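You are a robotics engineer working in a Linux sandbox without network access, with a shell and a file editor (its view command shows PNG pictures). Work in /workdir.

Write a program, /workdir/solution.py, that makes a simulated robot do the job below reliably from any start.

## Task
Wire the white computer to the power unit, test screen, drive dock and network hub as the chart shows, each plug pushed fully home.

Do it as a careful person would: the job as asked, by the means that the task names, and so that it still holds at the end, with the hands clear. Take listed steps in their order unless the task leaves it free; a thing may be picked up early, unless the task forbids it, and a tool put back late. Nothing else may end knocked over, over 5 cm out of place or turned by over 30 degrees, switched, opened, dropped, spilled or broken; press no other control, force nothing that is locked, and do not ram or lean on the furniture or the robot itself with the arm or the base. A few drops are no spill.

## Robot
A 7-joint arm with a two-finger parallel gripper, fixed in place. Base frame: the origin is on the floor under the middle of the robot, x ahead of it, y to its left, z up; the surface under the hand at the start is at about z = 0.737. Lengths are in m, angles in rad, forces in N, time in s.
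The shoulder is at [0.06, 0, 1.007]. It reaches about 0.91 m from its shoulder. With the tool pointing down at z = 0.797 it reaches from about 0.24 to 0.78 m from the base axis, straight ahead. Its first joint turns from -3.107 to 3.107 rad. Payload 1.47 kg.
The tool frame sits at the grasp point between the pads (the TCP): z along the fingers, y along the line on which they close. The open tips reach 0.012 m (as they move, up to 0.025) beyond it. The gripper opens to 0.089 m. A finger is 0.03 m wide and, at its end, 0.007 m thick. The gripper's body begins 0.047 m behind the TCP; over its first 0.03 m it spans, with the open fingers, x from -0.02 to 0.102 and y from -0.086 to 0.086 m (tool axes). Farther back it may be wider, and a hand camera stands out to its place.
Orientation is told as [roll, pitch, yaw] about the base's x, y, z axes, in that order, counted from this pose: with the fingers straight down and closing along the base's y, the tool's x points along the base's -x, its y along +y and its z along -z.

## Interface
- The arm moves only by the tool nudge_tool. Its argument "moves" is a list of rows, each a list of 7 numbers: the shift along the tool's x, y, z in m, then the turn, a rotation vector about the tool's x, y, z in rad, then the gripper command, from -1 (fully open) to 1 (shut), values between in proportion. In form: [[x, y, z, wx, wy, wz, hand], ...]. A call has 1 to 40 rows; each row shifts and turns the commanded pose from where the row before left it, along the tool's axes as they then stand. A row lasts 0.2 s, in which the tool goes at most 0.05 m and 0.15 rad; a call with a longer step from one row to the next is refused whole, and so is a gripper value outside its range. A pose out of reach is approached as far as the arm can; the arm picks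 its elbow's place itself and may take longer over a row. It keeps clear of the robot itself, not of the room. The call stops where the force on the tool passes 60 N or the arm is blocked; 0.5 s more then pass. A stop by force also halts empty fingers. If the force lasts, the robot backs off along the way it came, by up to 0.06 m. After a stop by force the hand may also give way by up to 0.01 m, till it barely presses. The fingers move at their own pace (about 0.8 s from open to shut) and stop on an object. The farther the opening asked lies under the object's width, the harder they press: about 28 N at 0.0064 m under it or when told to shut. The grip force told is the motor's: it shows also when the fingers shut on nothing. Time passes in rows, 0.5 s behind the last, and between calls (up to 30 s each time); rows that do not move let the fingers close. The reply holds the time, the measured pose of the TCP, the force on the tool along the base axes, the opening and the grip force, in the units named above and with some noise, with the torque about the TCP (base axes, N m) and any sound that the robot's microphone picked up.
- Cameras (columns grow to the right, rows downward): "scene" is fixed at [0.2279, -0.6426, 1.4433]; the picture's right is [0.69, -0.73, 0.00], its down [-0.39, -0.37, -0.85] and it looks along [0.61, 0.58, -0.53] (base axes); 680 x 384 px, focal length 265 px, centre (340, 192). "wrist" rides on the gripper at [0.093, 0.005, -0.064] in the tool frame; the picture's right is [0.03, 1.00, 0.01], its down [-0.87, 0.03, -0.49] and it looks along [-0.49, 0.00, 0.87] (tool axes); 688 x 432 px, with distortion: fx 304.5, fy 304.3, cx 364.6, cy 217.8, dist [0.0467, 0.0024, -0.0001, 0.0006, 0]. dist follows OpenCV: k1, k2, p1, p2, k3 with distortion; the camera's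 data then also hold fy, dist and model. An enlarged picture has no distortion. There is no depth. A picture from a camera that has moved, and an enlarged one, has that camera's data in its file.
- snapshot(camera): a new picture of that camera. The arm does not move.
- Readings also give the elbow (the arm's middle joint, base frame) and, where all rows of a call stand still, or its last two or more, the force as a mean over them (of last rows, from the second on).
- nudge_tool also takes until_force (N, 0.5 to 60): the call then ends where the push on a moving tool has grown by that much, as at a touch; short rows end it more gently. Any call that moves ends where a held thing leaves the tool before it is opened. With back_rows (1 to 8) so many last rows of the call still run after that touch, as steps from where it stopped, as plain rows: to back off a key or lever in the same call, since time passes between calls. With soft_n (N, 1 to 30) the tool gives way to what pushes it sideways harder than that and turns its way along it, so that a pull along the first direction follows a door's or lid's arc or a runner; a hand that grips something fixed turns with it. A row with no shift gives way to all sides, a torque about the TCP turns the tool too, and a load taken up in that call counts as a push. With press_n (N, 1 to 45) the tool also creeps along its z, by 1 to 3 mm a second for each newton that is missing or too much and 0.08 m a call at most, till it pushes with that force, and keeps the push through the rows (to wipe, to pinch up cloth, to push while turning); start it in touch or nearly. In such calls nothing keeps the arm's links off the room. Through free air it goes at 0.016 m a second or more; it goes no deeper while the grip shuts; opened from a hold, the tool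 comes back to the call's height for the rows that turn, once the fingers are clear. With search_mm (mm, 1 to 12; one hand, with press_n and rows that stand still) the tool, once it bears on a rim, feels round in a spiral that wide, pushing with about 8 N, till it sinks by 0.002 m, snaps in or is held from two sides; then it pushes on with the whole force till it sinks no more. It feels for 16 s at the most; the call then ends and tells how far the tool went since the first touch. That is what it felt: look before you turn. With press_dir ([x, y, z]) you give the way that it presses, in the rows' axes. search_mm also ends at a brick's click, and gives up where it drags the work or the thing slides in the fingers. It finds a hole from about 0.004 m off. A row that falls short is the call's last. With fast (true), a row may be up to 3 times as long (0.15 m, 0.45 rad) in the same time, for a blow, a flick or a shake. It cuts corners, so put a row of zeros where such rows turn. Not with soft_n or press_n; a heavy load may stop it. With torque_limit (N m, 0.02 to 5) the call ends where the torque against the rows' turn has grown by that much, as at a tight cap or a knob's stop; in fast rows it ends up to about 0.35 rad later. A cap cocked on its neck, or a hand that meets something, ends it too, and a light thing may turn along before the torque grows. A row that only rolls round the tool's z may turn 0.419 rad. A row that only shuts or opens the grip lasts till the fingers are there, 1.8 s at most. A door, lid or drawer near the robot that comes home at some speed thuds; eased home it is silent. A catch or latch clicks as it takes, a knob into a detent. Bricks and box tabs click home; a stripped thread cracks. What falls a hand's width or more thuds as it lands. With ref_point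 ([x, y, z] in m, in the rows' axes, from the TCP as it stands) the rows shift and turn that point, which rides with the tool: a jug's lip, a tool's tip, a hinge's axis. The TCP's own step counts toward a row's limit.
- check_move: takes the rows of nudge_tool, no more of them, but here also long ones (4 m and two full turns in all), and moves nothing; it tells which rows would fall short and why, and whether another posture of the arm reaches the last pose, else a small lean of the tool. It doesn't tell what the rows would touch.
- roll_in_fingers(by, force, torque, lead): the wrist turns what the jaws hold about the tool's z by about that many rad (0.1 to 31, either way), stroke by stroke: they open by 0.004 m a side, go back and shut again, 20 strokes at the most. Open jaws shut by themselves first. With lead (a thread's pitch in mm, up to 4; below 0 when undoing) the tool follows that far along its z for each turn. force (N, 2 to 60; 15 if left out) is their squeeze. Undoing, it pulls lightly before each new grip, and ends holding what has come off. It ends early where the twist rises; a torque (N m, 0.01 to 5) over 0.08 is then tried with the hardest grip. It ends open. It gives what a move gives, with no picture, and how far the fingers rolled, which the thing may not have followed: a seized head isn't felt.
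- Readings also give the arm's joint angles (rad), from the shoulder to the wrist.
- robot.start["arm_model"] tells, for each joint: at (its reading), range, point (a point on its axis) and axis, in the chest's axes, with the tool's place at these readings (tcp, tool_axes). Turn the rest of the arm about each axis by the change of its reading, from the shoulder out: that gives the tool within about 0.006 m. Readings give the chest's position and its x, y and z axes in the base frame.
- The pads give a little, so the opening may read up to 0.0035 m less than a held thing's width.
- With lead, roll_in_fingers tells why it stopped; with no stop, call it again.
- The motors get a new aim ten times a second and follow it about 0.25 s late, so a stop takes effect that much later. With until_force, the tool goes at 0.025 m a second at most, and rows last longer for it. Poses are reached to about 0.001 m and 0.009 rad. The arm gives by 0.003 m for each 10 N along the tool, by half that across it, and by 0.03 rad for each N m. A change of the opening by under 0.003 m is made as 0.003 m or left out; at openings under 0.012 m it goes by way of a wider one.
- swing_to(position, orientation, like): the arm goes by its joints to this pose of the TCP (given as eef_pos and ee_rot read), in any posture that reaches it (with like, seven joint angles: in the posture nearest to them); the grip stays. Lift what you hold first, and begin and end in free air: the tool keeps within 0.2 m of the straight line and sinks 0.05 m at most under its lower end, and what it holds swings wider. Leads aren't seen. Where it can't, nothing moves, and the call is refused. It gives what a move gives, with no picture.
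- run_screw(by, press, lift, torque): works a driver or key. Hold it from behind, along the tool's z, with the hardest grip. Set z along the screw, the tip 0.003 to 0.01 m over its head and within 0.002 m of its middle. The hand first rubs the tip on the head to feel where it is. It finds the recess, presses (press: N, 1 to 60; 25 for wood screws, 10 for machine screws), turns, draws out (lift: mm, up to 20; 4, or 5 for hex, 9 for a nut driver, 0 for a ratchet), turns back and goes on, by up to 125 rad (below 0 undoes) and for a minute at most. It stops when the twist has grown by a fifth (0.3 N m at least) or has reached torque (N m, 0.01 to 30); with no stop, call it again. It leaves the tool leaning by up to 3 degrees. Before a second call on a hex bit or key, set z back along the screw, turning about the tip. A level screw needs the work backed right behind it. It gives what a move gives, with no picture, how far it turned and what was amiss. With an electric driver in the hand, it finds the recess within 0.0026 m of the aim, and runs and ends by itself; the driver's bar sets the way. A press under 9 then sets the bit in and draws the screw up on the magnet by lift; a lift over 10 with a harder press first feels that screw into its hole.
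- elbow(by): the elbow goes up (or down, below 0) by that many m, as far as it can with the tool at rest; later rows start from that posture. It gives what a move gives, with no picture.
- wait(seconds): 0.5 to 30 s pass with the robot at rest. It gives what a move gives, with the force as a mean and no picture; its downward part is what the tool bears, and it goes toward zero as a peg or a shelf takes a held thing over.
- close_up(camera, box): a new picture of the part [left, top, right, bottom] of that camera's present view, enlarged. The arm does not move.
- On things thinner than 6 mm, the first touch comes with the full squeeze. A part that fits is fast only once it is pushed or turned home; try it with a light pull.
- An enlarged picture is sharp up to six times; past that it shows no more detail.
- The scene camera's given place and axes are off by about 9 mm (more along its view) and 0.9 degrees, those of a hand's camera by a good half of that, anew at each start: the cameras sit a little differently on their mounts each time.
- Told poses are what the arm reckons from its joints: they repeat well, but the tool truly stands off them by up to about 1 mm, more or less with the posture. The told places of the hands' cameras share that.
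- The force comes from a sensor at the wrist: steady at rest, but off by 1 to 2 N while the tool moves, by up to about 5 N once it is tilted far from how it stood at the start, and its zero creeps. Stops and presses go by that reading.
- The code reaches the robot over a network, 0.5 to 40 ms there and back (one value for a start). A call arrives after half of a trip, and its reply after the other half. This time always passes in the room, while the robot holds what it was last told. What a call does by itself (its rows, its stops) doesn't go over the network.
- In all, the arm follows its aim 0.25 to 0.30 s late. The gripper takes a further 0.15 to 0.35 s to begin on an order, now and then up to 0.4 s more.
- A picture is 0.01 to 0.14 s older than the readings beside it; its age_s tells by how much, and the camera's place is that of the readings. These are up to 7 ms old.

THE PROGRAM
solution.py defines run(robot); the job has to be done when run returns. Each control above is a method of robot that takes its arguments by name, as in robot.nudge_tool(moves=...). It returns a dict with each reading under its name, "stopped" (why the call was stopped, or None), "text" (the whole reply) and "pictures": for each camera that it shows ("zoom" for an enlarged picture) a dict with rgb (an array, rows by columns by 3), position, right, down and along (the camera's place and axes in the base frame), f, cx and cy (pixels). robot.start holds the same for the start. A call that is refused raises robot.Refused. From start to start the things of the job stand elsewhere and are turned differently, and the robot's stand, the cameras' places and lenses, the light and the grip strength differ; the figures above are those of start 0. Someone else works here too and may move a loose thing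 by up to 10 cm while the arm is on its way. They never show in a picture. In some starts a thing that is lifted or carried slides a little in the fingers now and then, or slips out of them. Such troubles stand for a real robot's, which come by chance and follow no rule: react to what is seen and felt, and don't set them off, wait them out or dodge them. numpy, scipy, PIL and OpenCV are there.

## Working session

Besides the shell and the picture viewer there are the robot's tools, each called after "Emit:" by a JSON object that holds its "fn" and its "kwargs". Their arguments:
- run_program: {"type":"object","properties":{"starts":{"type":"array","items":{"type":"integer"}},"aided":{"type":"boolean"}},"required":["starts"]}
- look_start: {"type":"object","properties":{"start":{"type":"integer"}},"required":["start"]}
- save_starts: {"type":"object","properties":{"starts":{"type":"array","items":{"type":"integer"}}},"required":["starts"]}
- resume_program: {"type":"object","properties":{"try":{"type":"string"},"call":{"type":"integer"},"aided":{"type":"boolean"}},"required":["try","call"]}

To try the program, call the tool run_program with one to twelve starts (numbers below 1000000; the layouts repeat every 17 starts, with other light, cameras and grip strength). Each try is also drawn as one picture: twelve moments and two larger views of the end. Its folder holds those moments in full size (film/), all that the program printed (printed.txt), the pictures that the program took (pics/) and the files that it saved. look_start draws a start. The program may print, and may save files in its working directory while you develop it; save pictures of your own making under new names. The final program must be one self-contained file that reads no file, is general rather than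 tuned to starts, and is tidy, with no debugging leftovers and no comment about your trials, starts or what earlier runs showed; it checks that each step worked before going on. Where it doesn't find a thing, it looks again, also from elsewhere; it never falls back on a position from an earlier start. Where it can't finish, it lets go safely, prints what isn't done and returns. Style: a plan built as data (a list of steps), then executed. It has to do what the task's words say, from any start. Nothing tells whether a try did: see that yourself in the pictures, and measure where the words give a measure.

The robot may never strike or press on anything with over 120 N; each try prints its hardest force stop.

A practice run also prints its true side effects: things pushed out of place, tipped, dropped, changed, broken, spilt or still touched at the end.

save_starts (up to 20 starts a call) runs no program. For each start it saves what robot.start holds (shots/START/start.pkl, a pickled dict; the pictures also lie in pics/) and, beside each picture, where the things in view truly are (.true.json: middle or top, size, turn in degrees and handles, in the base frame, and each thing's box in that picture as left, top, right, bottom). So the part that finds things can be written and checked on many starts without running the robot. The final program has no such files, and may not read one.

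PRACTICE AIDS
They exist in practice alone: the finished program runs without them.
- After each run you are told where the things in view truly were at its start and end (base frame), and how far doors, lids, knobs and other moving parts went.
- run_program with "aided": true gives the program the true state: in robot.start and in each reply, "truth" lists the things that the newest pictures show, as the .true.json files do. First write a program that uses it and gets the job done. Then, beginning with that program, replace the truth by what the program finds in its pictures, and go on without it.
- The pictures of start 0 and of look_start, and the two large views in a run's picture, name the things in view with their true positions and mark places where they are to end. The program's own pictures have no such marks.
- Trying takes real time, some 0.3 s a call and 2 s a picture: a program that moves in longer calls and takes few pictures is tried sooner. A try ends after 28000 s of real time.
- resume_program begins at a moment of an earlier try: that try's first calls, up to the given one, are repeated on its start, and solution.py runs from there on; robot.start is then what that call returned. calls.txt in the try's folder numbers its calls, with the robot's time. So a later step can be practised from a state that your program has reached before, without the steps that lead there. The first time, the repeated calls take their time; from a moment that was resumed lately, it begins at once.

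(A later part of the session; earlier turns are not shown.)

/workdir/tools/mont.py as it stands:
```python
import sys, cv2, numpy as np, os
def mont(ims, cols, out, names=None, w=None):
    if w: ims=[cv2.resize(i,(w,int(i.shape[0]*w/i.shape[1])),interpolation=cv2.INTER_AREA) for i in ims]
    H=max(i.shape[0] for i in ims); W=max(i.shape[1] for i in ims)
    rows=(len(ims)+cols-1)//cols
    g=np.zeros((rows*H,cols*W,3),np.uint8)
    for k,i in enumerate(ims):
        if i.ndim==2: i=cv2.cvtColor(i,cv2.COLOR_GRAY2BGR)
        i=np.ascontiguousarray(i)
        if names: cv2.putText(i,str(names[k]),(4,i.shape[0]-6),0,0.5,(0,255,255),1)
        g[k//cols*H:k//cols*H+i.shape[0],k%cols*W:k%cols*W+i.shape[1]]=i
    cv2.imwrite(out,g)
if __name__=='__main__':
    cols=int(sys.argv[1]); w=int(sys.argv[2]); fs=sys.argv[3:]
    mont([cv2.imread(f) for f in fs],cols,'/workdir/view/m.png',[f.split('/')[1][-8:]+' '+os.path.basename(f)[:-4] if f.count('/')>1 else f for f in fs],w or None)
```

```bash
cd /workdir && cut -c1-260 runs/011_start0/log.txt; ls runs/011_start0; python3 tools/mont.py 3 600 runs/011_start0/v*.png
```

```text
go [0.4943 0.0566 0.8275] {} 73.0 [0.4928, 0.0568, 0.8265] [0.009, 0.695, 0.841] F [-0.6, -0.5, -1.2] T [-0.08, -0.02, -0.01] w 0.0101 27.1 q [-0.185, 0.641, 0.604, 1.721, -0.588, 1.6, 2.95] {}
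go [ 0.4866 -0.0626  0.8264] {} 76.2 [0.4857, -0.0621, 0.8264] [-1.077, 0.386, 1.143] F [-0.5, 0.6, -1.9] T [-0.2, -0.18, -0.01] w 0.0101 27.6 q [1.641, 1.47, -1.36, 2.869, -0.384, -0.648, 3.081] {}
go [ 0.4866 -0.0626  0.7584] {'until_force': 4} 79.5 [0.4856, -0.0636, 0.7668] [-1.073, 0.387, 1.143] F [-0.2, 1.1, -1.1] T [-0.22, -0.1, -0.1] w 0.0101 28.0 q [1.524, 1.431, -1.019, 2.801, 0.129, -0.651, 2.796] {'stopped': "stopped in row 14: the force on the
go [ 0.4856 -0.0636  0.7748] {} 80.2 [0.4856, -0.0632, 0.7745] [-1.075, 0.386, 1.143] F [-0.3, 0.8, -1.5] T [-0.17, -0.15, -0.04] w 0.0101 27.2 q [1.515, 1.388, -1.023, 2.813, 0.162, -0.651, 2.731] {}
still 0.46006749156355453 {} 81.4 [0.4855, -0.0633, 0.7748] [-1.075, 0.386, 1.143] F [0.0, 0.8, -1.2] T [-0.17, -0.11, -0.09] w 0.0241 0.1 q [1.517, 1.388, -1.025, 2.813, 0.162, -0.651, 2.731] {'mean force': [-0.14, 0.8, -1.37]}
go [ 0.4565 -0.0422  0.7926] {} 83.0 [0.4567, -0.0423, 0.7928] [-1.075, 0.386, 1.143] F [-0.2, 0.6, -1.2] T [-0.15, -0.11, -0.04] w 0.0241 0.1 q [1.672, 1.258, -1.005, 2.916, 0.3, -0.572, 2.621] {}
go [ 0.4567 -0.0423  0.9   ] {} 84.3 [0.4569, -0.0422, 0.8999] [-1.072, 0.387, 1.145] F [0.1, 1.1, -1.4] T [-0.19, -0.1, -0.12] w 0.0241 0.1 q [1.979, 0.984, -1.525, 3.026, 0.223, -0.365, 2.251] {}
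go [0.4864 0.1848 1.1375] {} 89.4 [0.4864, 0.185, 1.1381] [-0.002, 0.398, 2.948] F [0.2, 0.3, -0.9] T [-0.06, -0.01, -0.02] w 0.0241 0.1 q [0.812, 0.288, -0.365, 1.189, 3.0, -1.368, -2.466] {}
swing 94.3 [0.4859, 0.1847, 1.1376] [-0.002, 0.402, 2.941] F [0.2, 0.5, -0.9] T [-0.07, -0.01, -0.02] w 0.0241 0.0 q [-0.213, -0.367, 0.602, 1.97, -0.016, 1.138, 0.597] {}
[{'name': 'blue lead', 'centre': [0.547, 0.054, 0.744], 'corners': [[0.52, -0.058, 0.747], [0.574, 0.11, 0.744], [0.485, 0.111, 0.745], [0.52, -0.058, 0.747]], 'top_z': 0.749}, {'name': 'blue plug', 'centre': [0.509, -0.078, 0.746], 'size': [0.017, 0.01, 0.049
take {'name': 'blue plug', 'centre': [0.509, -0.078, 0.746], 'size': [0.017, 0.01, 0.049], 'yaw': -45.0, 'tilt': 88, 'foot_top_z': [0.737, 0.756]} [ 0.52  -0.058  0.747] 3.9269908169872414
go [ 0.52   -0.067   0.8473] {} 98.1 [0.52, -0.0673, 0.8472] [0.0, 0.201, 0.789] F [-0.3, -0.2, -0.9] T [-0.02, -0.04, 0.0] w 0.031 0.1 q [-0.684, 0.29, 0.635, 2.084, -0.386, 0.995, 2.536] {}
go [ 0.52   -0.067   0.7823] {} 99.9 [0.52, -0.0676, 0.7828] [-0.005, 0.703, 0.784] F [-0.4, -0.3, -0.7] T [-0.08, -0.01, 0.01] w 0.031 0.0 q [-0.305, 0.712, 0.459, 1.703, -0.695, 1.478, 2.819] {'mean force': [-0.32, -0.19, -0.76]}
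go [ 0.52   -0.067   0.7673] {} 101.6 [0.5201, -0.0678, 0.7675] [-0.005, 0.703, 0.784] F [-0.8, -0.2, -0.7] T [-0.09, -0.05, 0.04] w 0.031 0.0 q [-0.297, 0.74, 0.445, 1.702, -0.703, 1.454, 2.831] {'mean force': [-0.56, -0.25, -0.53]}
still 1 {} 103.0 [0.5201, -0.0676, 0.7679] [0.0, 0.703, 0.787] F [-0.6, -0.3, 0.0] T [-0.07, -0.07, 0.05] w 0.0101 27.8 q [-0.297, 0.74, 0.445, 1.7, -0.702, 1.456, 2.827] {'mean force': [-0.58, -0.45, -0.33]}
go [ 0.5201 -0.0676  0.8179] {} 104.7 [0.5203, -0.0682, 0.8179] [0.0, 0.703, 0.787] F [-0.6, 0.0, -1.0] T [-0.13, -0.03, 0.04] w 0.0101 28.2 q [-0.323, 0.649, 0.485, 1.696, -0.67, 1.536, 2.78] {}
go [ 0.5692 -0.0174  0.7987] {} 108.9 [0.5694, -0.0182, 0.7987] [0.0, 0.695, 2.946] F [0.2, 0.2, -0.9] T [-0.04, -0.04, -0.03] w 0.0101 27.8 q [-0.646, 0.351, 0.539, 2.29, -2.293, 0.236, 2.241] {'mean force': [-0.26, 0.21, -0.9]}
go [ 0.6045 -0.0245  0.7987] {} 110.6 [0.6044, -0.025, 0.7984] [0.0, 0.695, 2.946] F [0.0, 0.4, -1.4] T [-0.07, -0.11, -0.05] w 0.0101 27.8 q [-0.604, 0.435, 0.489, 2.176, -2.194, 0.223, 2.11] {'mean force': [0.12, 0.63, -1.22]}
go [ 0.6113 -0.0258  0.7987] {} 112.4 [0.6079, -0.0257, 0.7981] [0.0, 0.688, 2.946] F [-6.7, 0.9, 0.0] T [-0.1, -0.01, -0.11] w 0.0101 27.8 q [-0.593, 0.443, 0.476, 2.162, -2.164, 0.215, 2.077] {'mean force': [-6.75, 0.97, 0.07]}
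   [-0.7 -0.5 -1.1] [-6.8 -0.4  0.1] None
go [ 0.6143 -0.0264  0.7987] {} 113.7 [0.6082, -0.0246, 0.7975] [-0.002, 0.684, 2.948] F [-10.1, 1.9, 0.9] T [-0.06, 0.06, -0.07] w 0.0101 28.0 q [-0.59, 0.447, 0.473, 2.161, -2.155, 0.211, 2.068] {'mean force': [-10.28, 1.87, 0.96]}
   [-0.7  0.8 -1.8] [-10.4  -0.2   1. ] None
go [ 0.6172 -0.027   0.7987] {} 115.1 [0.6082, -0.0245, 0.7971] [0.0, 0.681, 2.948] F [-16.8, 2.0, 3.9] T [-0.08, 0.07, -0.11] w 0.0101 27.6 q [-0.588, 0.449, 0.469, 2.159, -2.147, 0.209, 2.058] {'mean force': [-16.84, 1.93, 3.87]}
   [-0.8  0.9 -2.4] [-16.9  -1.4   3.9] None
go [ 0.6202 -0.0276  0.7987] {} 116.4 [0.6082, -0.0247, 0.7963] [0.004, 0.679, 2.95] F [-22.5, 1.6, 4.8] T [-0.07, 0.11, -0.12] w 0.0101 27.3 q [-0.583, 0.45, 0.466, 2.157, -2.136, 0.211, 2.049] {'mean force': [-22.63, 1.66, 4.98]}
   [-0.8  0.6 -3.2] [-22.5  -2.8   5. ] None
go [ 0.6231 -0.0282  0.7987] {} 117.8 [0.6085, -0.0247, 0.7958] [0.003, 0.674, 2.95] F [-29.2, 2.4, 6.6] T [-0.09, 0.15, -0.15] w 0.0101 28.1 q [-0.579, 0.452, 0.461, 2.155, -2.121, 0.206, 2.033] {'mean force': [-29.17, 2.38, 6.69]}
   [-0.7  0.7 -3.9] [-29.1  -3.4   6.7] None
go [ 0.6085 -0.0247  0.7958] {} 118.7 [0.6081, -0.0248, 0.7954] [0.002, 0.698, 2.95] F [0.6, 1.7, -1.1] T [-0.05, -0.07, 0.0] w 0.0101 28.2 q [-0.604, 0.454, 0.494, 2.164, -2.204, 0.232, 2.11] {}
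still 0.41507311586051754 {} 120.0 [0.6082, -0.0255, 0.7954] [0.002, 0.698, 2.95] F [-0.1, 0.4, -0.9] T [-0.05, -0.08, -0.02] w 0.0259 0.1 q [-0.606, 0.454, 0.494, 2.164, -2.204, 0.232, 2.11] {'mean force': [0.07, 0.84, -0.95]}
go [ 0.6082 -0.0255  0.9   ] {} 121.2 [0.6074, -0.0259, 0.8987] [0.004, 0.695, 2.949] F [-0.4, 0.7, -1.2] T [-0.1, -0.13, -0.05] w 0.0259 0.2 q [-0.559, 0.15, 0.394, 2.297, -1.405, 0.063, 1.386] {}
go [0.4864 0.1848 1.1375] {} 123.7 [0.4859, 0.1857, 1.1365] [0.005, 0.4, 2.948] F [0.0, 0.2, -0.6] T [-0.03, -0.03, 0.0] w 0.0259 0.2 q [-0.192, -0.356, 0.59, 1.967, -0.031, 1.141, 0.604] {}
swing 124.5 [0.4868, 0.1846, 1.1377] [0.004, 0.4, 2.948] F [-0.2, 0.1, -0.7] T [-0.01, -0.06, 0.0] w 0.0259 0.0 q [-0.192, -0.354, 0.588, 1.963, -0.031, 1.143, 0.602] {}
calls.txt
film
film.png
log.txt
pics
printed.txt
solution.py
v001_low.pkl
v001_low.png
v002_open.pkl
v002_open.png
v003_survey.pkl
v003_survey.png
v004_grip.pkl
v004_grip.png
v005_front.pkl
v005_front.png
v006_survey.pkl
v006_survey.png
```

View /workdir/view/m.png

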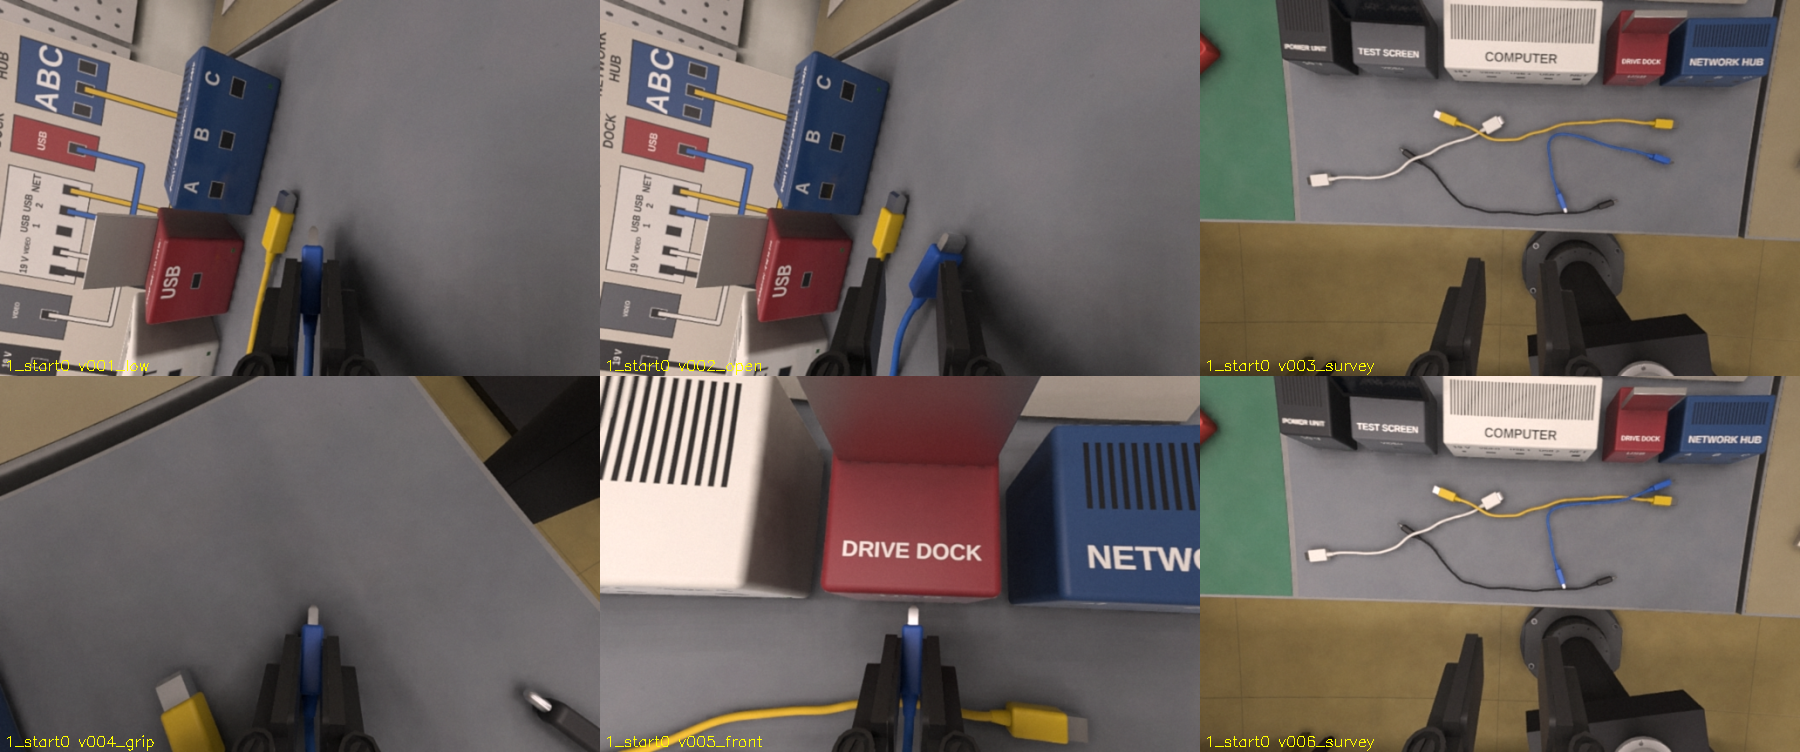

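```bash
cd /workdir; ls runs/004_start1 runs/007_start0; python3 tools/mont.py 3 640 runs/004_start1/v*.png runs/004_start14/v*.png shots/{0,5,9}/pics/000_scene.png
```

```text
runs/004_start1:
calls.txt
film
film.png
log.txt
pics
printed.txt
solution.py
v001_A.pkl
v001_A.png
v002_B.pkl
v002_B.png
v003_C.pkl
v003_C.png

runs/007_start0:
calls.txt
film
film.png
log.txt
pics
printed.txt
solution.py
v001_vid.pkl
v001_vid.png
v002_usb2.pkl
v002_usb2.png
v003_c19.pkl
v003_c19.png
v004_usb1.pkl
v004_usb1.png
v005_net.pkl
v005_net.png
v006_pow.pkl
v006_pow.png
v007_scr.pkl
v007_scr.png
v008_pow.pkl
v008_pow.png
v009_scr.pkl
v009_scr.png
v010_scr.pkl
v010_scr.png
v011_c19.pkl
v011_c19.png
v012_c19.pkl
v012_c19.png
v013_vid.pkl
v013_vid.png
v014_usb1.pkl
v014_usb1.png
v015_usb2.pkl
v015_usb2.png
v016_net.pkl
v016_net.png
v017_w.pkl
v017_w.png
v018_c19.pkl
v018_c19.png
v019_usb1.pkl
v019_usb1.png
v020_net.pkl
v020_net.png
v021_c19.pkl
v021_c19.png
v022_usb1.pkl
v022_usb1.png
v023_net.pkl
v023_net.png
v024_dock.pkl
v024_dock.png
v025_hubA.pkl
v025_hubA.png
v026_hubB.pkl
v026_hubB.png
v027_hubA.pkl
v027_hubA.png
v028_hubB.pkl
v028_hubB.png
v029_hubC.pkl
v029_hubC.png
v030_net.pkl
v030_net.png
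v031_dock.pkl
v031_dock.png
v032_hubA.pkl
v032_hubA.png
v033_hubA.pkl
v033_hubA.png
v034_hubB.pkl
v034_hubB.png
v035_hubC.pkl
v035_hubC.png
```

View /workdir/view/m.png

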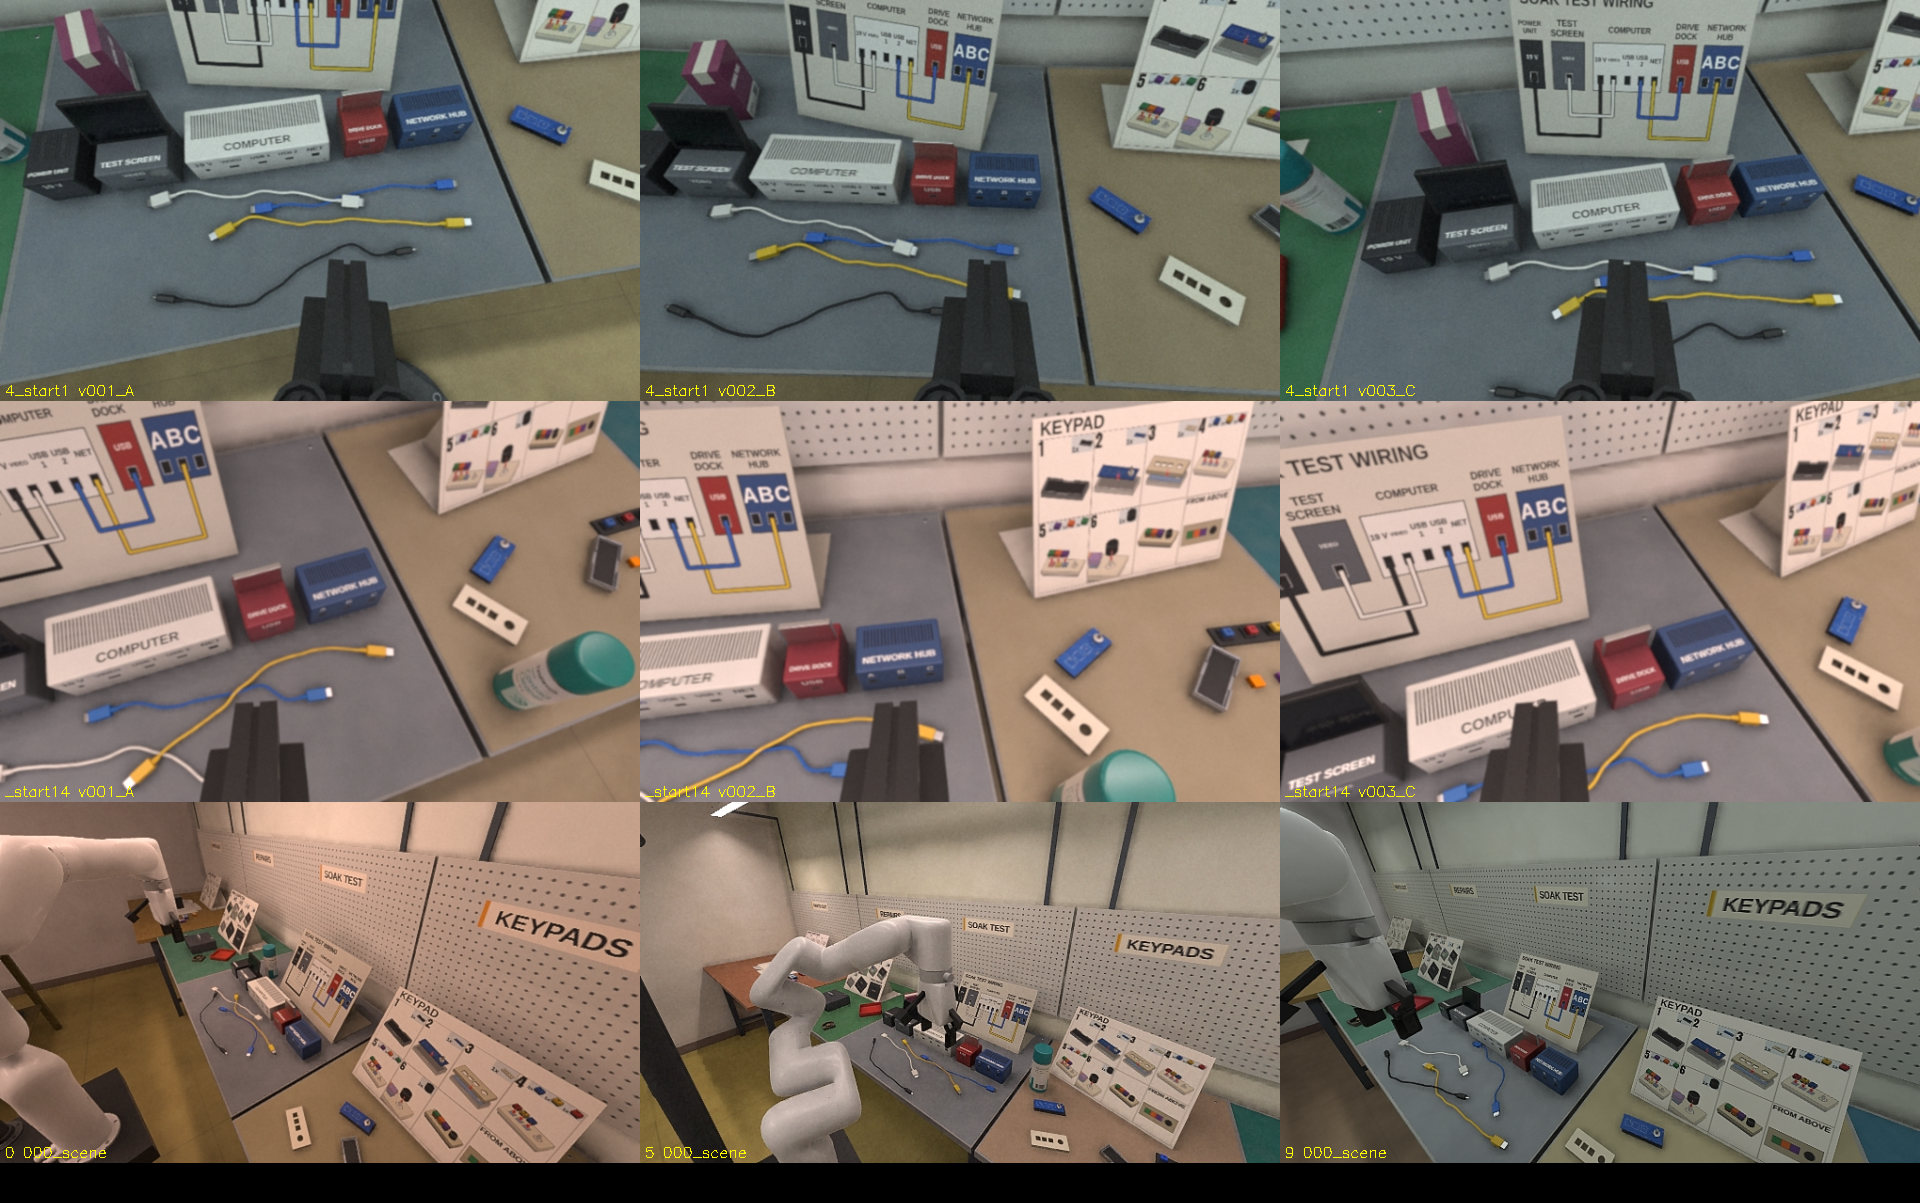

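```bash
cd /workdir && df -h . | tail -1; du -sh runs; ls -la runs/011_start0/pics; head -12 runs/011_start0/calls.txt | cut -c1-200; sed -n 44,54p runs/011_start0/calls.txt | cut -c1-200; ls runs/009_start0/pics | head; head -12 runs/009_start0/calls.txt | cut -c1-160; cat runs/011_start0/pics/*.json | head -c 1500; sed -n '/^def run/,$p' runs/007_start0/solution.py; sed -n '/^def run/,$p' runs/004_start1/solution.py; python3 - <<'E'
import pickle,numpy as np
for s in range(17):
    d=pickle.load(open(f'shots/{s}/start.pkl','rb')); p=d['pictures']['wrist']
    print(s,d['eef_pos'],d['ee_rot'],d['joint angles'],p['rgb'].shape,round(p['f']),round(p['cx']),round(p['cy']),d['chest position'])
E
```

```text
/dev/vda        252G  1.6G   80G   2% /
189M	runs
total 2620
drwxr-xr-x 2 agent agent   4096 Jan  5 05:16 .
drwxr-xr-x 4 agent agent   4096 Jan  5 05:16 ..
-rw-r--r-- 1 agent agent    279 Jan  1  1970 056_wrist.json
-rw-r--r-- 1 agent agent 361814 Jan  1  1970 056_wrist.png
-rw-r--r-- 1 agent agent    281 Jan  1  1970 061_wrist.json
-rw-r--r-- 1 agent agent 390313 Jan  1  1970 061_wrist.png
-rw-r--r-- 1 agent agent    281 Jan  1  1970 065_wrist.json
-rw-r--r-- 1 agent agent 393933 Jan  1  1970 065_wrist.png
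-rw-r--r-- 1 agent agent    279 Jan  1  1970 071_wrist.json
-rw-r--r-- 1 agent agent 376757 Jan  1  1970 071_wrist.png
-rw-r--r-- 1 agent agent    279 Jan  1  1970 077_wrist.json
-rw-r--r-- 1 agent agent 353770 Jan  1  1970 077_wrist.png
-rw-r--r-- 1 agent agent    280 Jan  1  1970 083_wrist.json
-rw-r--r-- 1 agent agent 373560 Jan  1  1970 083_wrist.png
-rw-r--r-- 1 agent agent    279 Jan  1  1970 096_wrist.json
-rw-r--r-- 1 agent agent 379532 Jan  1  1970 096_wrist.png
1 2.2 s nudge_tool
2 4.1 s nudge_tool
3 6.1 s nudge_tool
4 7.5 s swing_to
5 7.5 s snapshot
6 7.5 s check_move
7 7.5 s check_move
8 7.5 s check_move
9 10.9 s nudge_tool
10 12.8 s nudge_tool
11 14.2 s nudge_tool
12 14.2 s snapshot
44 72.0 s nudge_tool
45 72.0 s snapshot
46 73.0 s nudge_tool
47 76.2 s nudge_tool
48 79.5 s nudge_tool
49 79.5 s snapshot
50 80.2 s nudge_tool
51 81.4 s nudge_tool
52 81.4 s snapshot
53 83.0 s nudge_tool
54 84.3 s nudge_tool
000_scene.json
000_scene.png
000_wrist.json
000_wrist.png
007_zoom.json
007_zoom.png
011_zoom.json
011_zoom.png
017_zoom.json
017_zoom.png
1 2.2 s nudge_tool
2 3.9 s nudge_tool
3 7.3 s swing_to
4 8.6 s nudge_tool
5 10.4 s nudge_tool
6 10.4 s close_up
7 11.8 s nudge_tool
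8 12.7 s nudge_tool
9 12.7 s close_up
10 14.3 s nudge_tool
11 18.4 s nudge_tool
12 20.2 s nudge_tool
{"position": [0.4688, 0.0365, 0.8749], "right": [-0.7616, 0.6479, 0.0132], "down": [0.6353, 0.7504, -0.1828], "along": [-0.1283, -0.1308, -0.9831], "f": 304.5, "cx": 364.6, "cy": 217.8, "fy": 304.3, "dist": [0.0467, 0.0024, -0.0001, 0.0006, 0], "model": "radial", "age_s": 0.095}{"position": [0.4014, -0.1101, 0.8243], "right": [-0.5735, -0.1337, -0.8082], "down": [-0.0376, 0.9899, -0.137], "along": [0.8184, -0.0482, -0.5726], "f": 304.5, "cx": 364.6, "cy": 217.8, "fy": 304.3, "dist": [0.0467, 0.0024, -0.0001, 0.0006, 0], "model": "radial", "age_s": 0.075}{"position": [0.4011, -0.1098, 0.8324], "right": [-0.5717, -0.1339, -0.8095], "down": [-0.037, 0.9898, -0.1376], "along": [0.8196, -0.0487, -0.5708], "f": 304.5, "cx": 364.6, "cy": 217.8, "fy": 304.3, "dist": [0.0467, 0.0024, -0.0001, 0.0006, 0], "model": "radial", "age_s": 0.092}{"position": [0.5452, 0.1664, 1.2312], "right": [-0.1689, -0.9856, -0.0021], "down": [-0.9797, 0.1677, 0.1093], "along": [-0.1074, 0.0206, -0.994], "f": 304.5, "cx": 364.6, "cy": 217.8, "fy": 304.3, "dist": [0.0467, 0.0024, -0.0001, 0.0006, 0], "model": "radial", "age_s": 0.082}{"position": [0.4939, -0.0855, 0.8757], "right": [-0.7291, 0.6844, 0.0085], "down": [0.6706, 0.7167, -0.1913], "along": [-0.137, -0.1338, -0.9815], "f": 304.5, "cx": 364.6, "cy": 217.8, "fy": 304.3, "dist": [0.0467, 0.0024, -0.0001, 0.0006, 0], "model": "radial", "age_s": 0.068}{"position": [0.6346, -0.0373, 0.9058], "right": [-0.1662, -0.986, 0.0092], "down": [-0.9697, 0.1618,def run(robot):
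    a=A(robot); a.mount()
    psi=-0.2056; O=np.array([0.6856,0.151,0.772]); h=np.array([np.cos(psi),np.sin(psi),0]); l=np.array([-h[1],h[0],0]); up=np.array([0,0,1.])
    S=dict(pow=0.305,scr=0.2,c19=0.092,vid=0.046,usb1=0,usb2=-0.046,net=-0.092,dock=-0.187,hubA=-0.27,hubB=-0.313,hubC=-0.356)
    a.g=gcmd(0.0889)
    a.go(O-0.09*h+0.05*up,ori(psi+np.pi,0),hold=3)
    for n in ('vid','usb2'): a.zoom(n,O+S[n]*l,4)
    a.go(O-0.2*h+0.1*up)
    a.unwind(); a.g=gcmd(0.02)
    def view(names,dpsi,th,back,hi):
        X=O+np.mean([S[n] for n in names])*l
        hh=np.array([np.cos(psi+dpsi),np.sin(psi+dpsi),0])
        a.go(X-back*hh+hi*up,ori(psi+dpsi,th),hold=3)
        for n in names: a.zoom(n,O+S[n]*l,5)
    C=('c19','usb1','net')
    view(C,0.7,0.8,0.13,0.08)
    view(('pow','scr'),0.7,0.9,0.13,0.06)
    view(('pow','scr'),0.0,1.0,0.14,0.04)
    view(('scr','c19'),-0.3,0.9,0.13,0.05)
    view(('c19','vid','usb1','usb2','net'),0,1.05,0.15,0.04)
    a.pic('w')
    view(C,0,0.55,0.12,0.08)
    view(C,-0.7,0.8,0.13,0.08)
    view(('dock','hubA','hubB'),-0.5,0.8,0.13,0.08)
    view(('hubA','hubB','hubC'),-0.2,0.55,0.12,0.08)
    view(('net','dock','hubA'),0.4,0.6,0.12,0.08)
    view(('hubA','hubB','hubC'),0.6,0.9,0.13,0.06)
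def run(robot):
    a=A(robot)
    a.swing([0.33,0.18,1.17],ori(0,0.9),[0.5,-0.5,0,1.2,0,1.0,0])
    a.still(g=1)
    a.pic('A')
    a.go([0.36,0.0,1.15],ori(0.2,1.1),hold=2)
    a.pic('B')
    a.go([0.36,0.3,1.15],ori(0.0,1.1),hold=2)
    a.pic('C')
0 [0.4683, 0.2563, 1.1117] [-0.002, -0.002, 0.0] [0.452, 0.026, 0.112, 1.595, -0.005, 1.52, -2.578] (432, 688, 3) 304 365 218 [-0.0, -0.0, 1.0071]
1 [0.4513, -0.0354, 1.0547] [-0.003, -0.002, 0.0] [1.354, -0.794, -1.007, 2.044, -0.651, 1.592, -2.639] (432, 688, 3) 350 356 203 [0.0001, -0.0, 1.0068]
2 [0.4683, 0.0676, 1.0761] [-0.007, -0.003, 0.002] [1.548, -0.59, -1.037, 1.934, -0.508, 1.543, -2.531] (432, 688, 3) 339 356 228 [-0.0001, -0.0, 1.007]
3 [0.4603, -0.0667, 1.0367] [0.0, 0.0, 0.0] [1.328, -0.796, -1.075, 2.047, -0.681, 1.552, -2.712] (432, 688, 3) 336 361 220 [0.0001, 0.0001, 1.007]
4 [0.4312, 0.3145, 1.015] [0.0, 0.0, 0.002] [0.651, 0.031, 0.052, 1.868, -0.002, 1.244, -2.438] (432, 688, 3) 330 334 210 [0.0002, -0.0, 1.0069]
5 [0.3774, -0.0541, 1.0988] [0.0, 0.0, 0.0] [-1.78, -1.157, 0.766, 2.061, 0.763, 1.974, 2.087] (432, 688, 3) 301 338 215 [-0.0, -0.0, 1.0072]
6 [0.4604, 0.09, 1.0278] [0.0, 0.0, -0.002] [1.588, -0.627, -1.073, 2.075, -0.548, 1.424, -2.445] (432, 688, 3) 347 353 217 [0.0001, 0.0001, 1.007]
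7 [0.3834, 0.0179, 1.0774] [0.0, 0.002, -0.001] [1.349, -0.932, -0.778, 2.159, -0.606, 1.717, -2.421] (432, 688, 3) 327 357 216 [0.0, -0.0, 1.007]
8 [0.4055, 0.2232, 1.0821] [0.0, 0.0, 0.0] [0.915, -0.241, -0.297, 1.951, -0.07, 1.421, -2.505] (432, 688, 3) 317 357 203 [-0.0002, -0.0001, 1.0069]
9 [0.3894, -0.043, 1.0707] [0.0, 0.0, -0.002] [1.145, -0.895, -0.799, 2.164, -0.597, 1.672, -2.637] (432, 688, 3) 353 345 221 [0.0001, -0.0001, 1.007]
10 [0.3715, 0.1211, 1.0909] [-0.002, 0.002, 0.003] [1.215, -0.621, -0.59, 2.126, -0.33, 1.557, -2.423] (432, 688, 3) 357 341 229 [-0.0001, 0.0, 1.007]
11 [0.4192, -0.0546, 1.12] [-0.002, -0.001, 0.0] [-1.58, -0.815, 0.862, 1.923, 0.599, 1.778, 2.379] (432, 688, 3) 358 338 214 [-0.0002, 0.0001, 1.007]
12 [0.28, 0.2868, 1.0404] [0.0, 0.0, -0.002] [0.908, -0.398, 0.009, 2.22, 0.003, 1.319, -2.227] (432, 688, 3) 347 334 214 [0.0, -0.0001, 1.0069]
13 [0.3516, 0.0876, 1.1165] [0.002, 0.0, -0.002] [1.253, -0.756, -0.585, 2.105, -0.391, 1.693, -2.386] (432, 688, 3) 329 344 220 [0.0, -0.0, 1.0069]
14 [0.396, 0.3577, 1.0666] [0.0, 0.0, 0.004] [0.791, 0.04, 0.026, 1.709, 0.0, 1.393, -2.327] (432, 688, 3) 370 325 224 [-0.0, -0.0001, 1.007]
15 [0.4462, 0.1237, 1.0369] [0.001, -0.002, -0.004] [1.232, -0.374, -0.787, 2.093, -0.269, 1.326, -2.59] (432, 688, 3) 292 337 219 [-0.0, 0.0, 1.0069]
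16 [0.4929, 0.0889, 1.0287] [0.0, 0.0, 0.0] [1.681, -0.525, -1.216, 1.974, -0.499, 1.391, -2.531] (432, 688, 3) 308 355 214 [-0.0002, -0.0, 1.0069]
```

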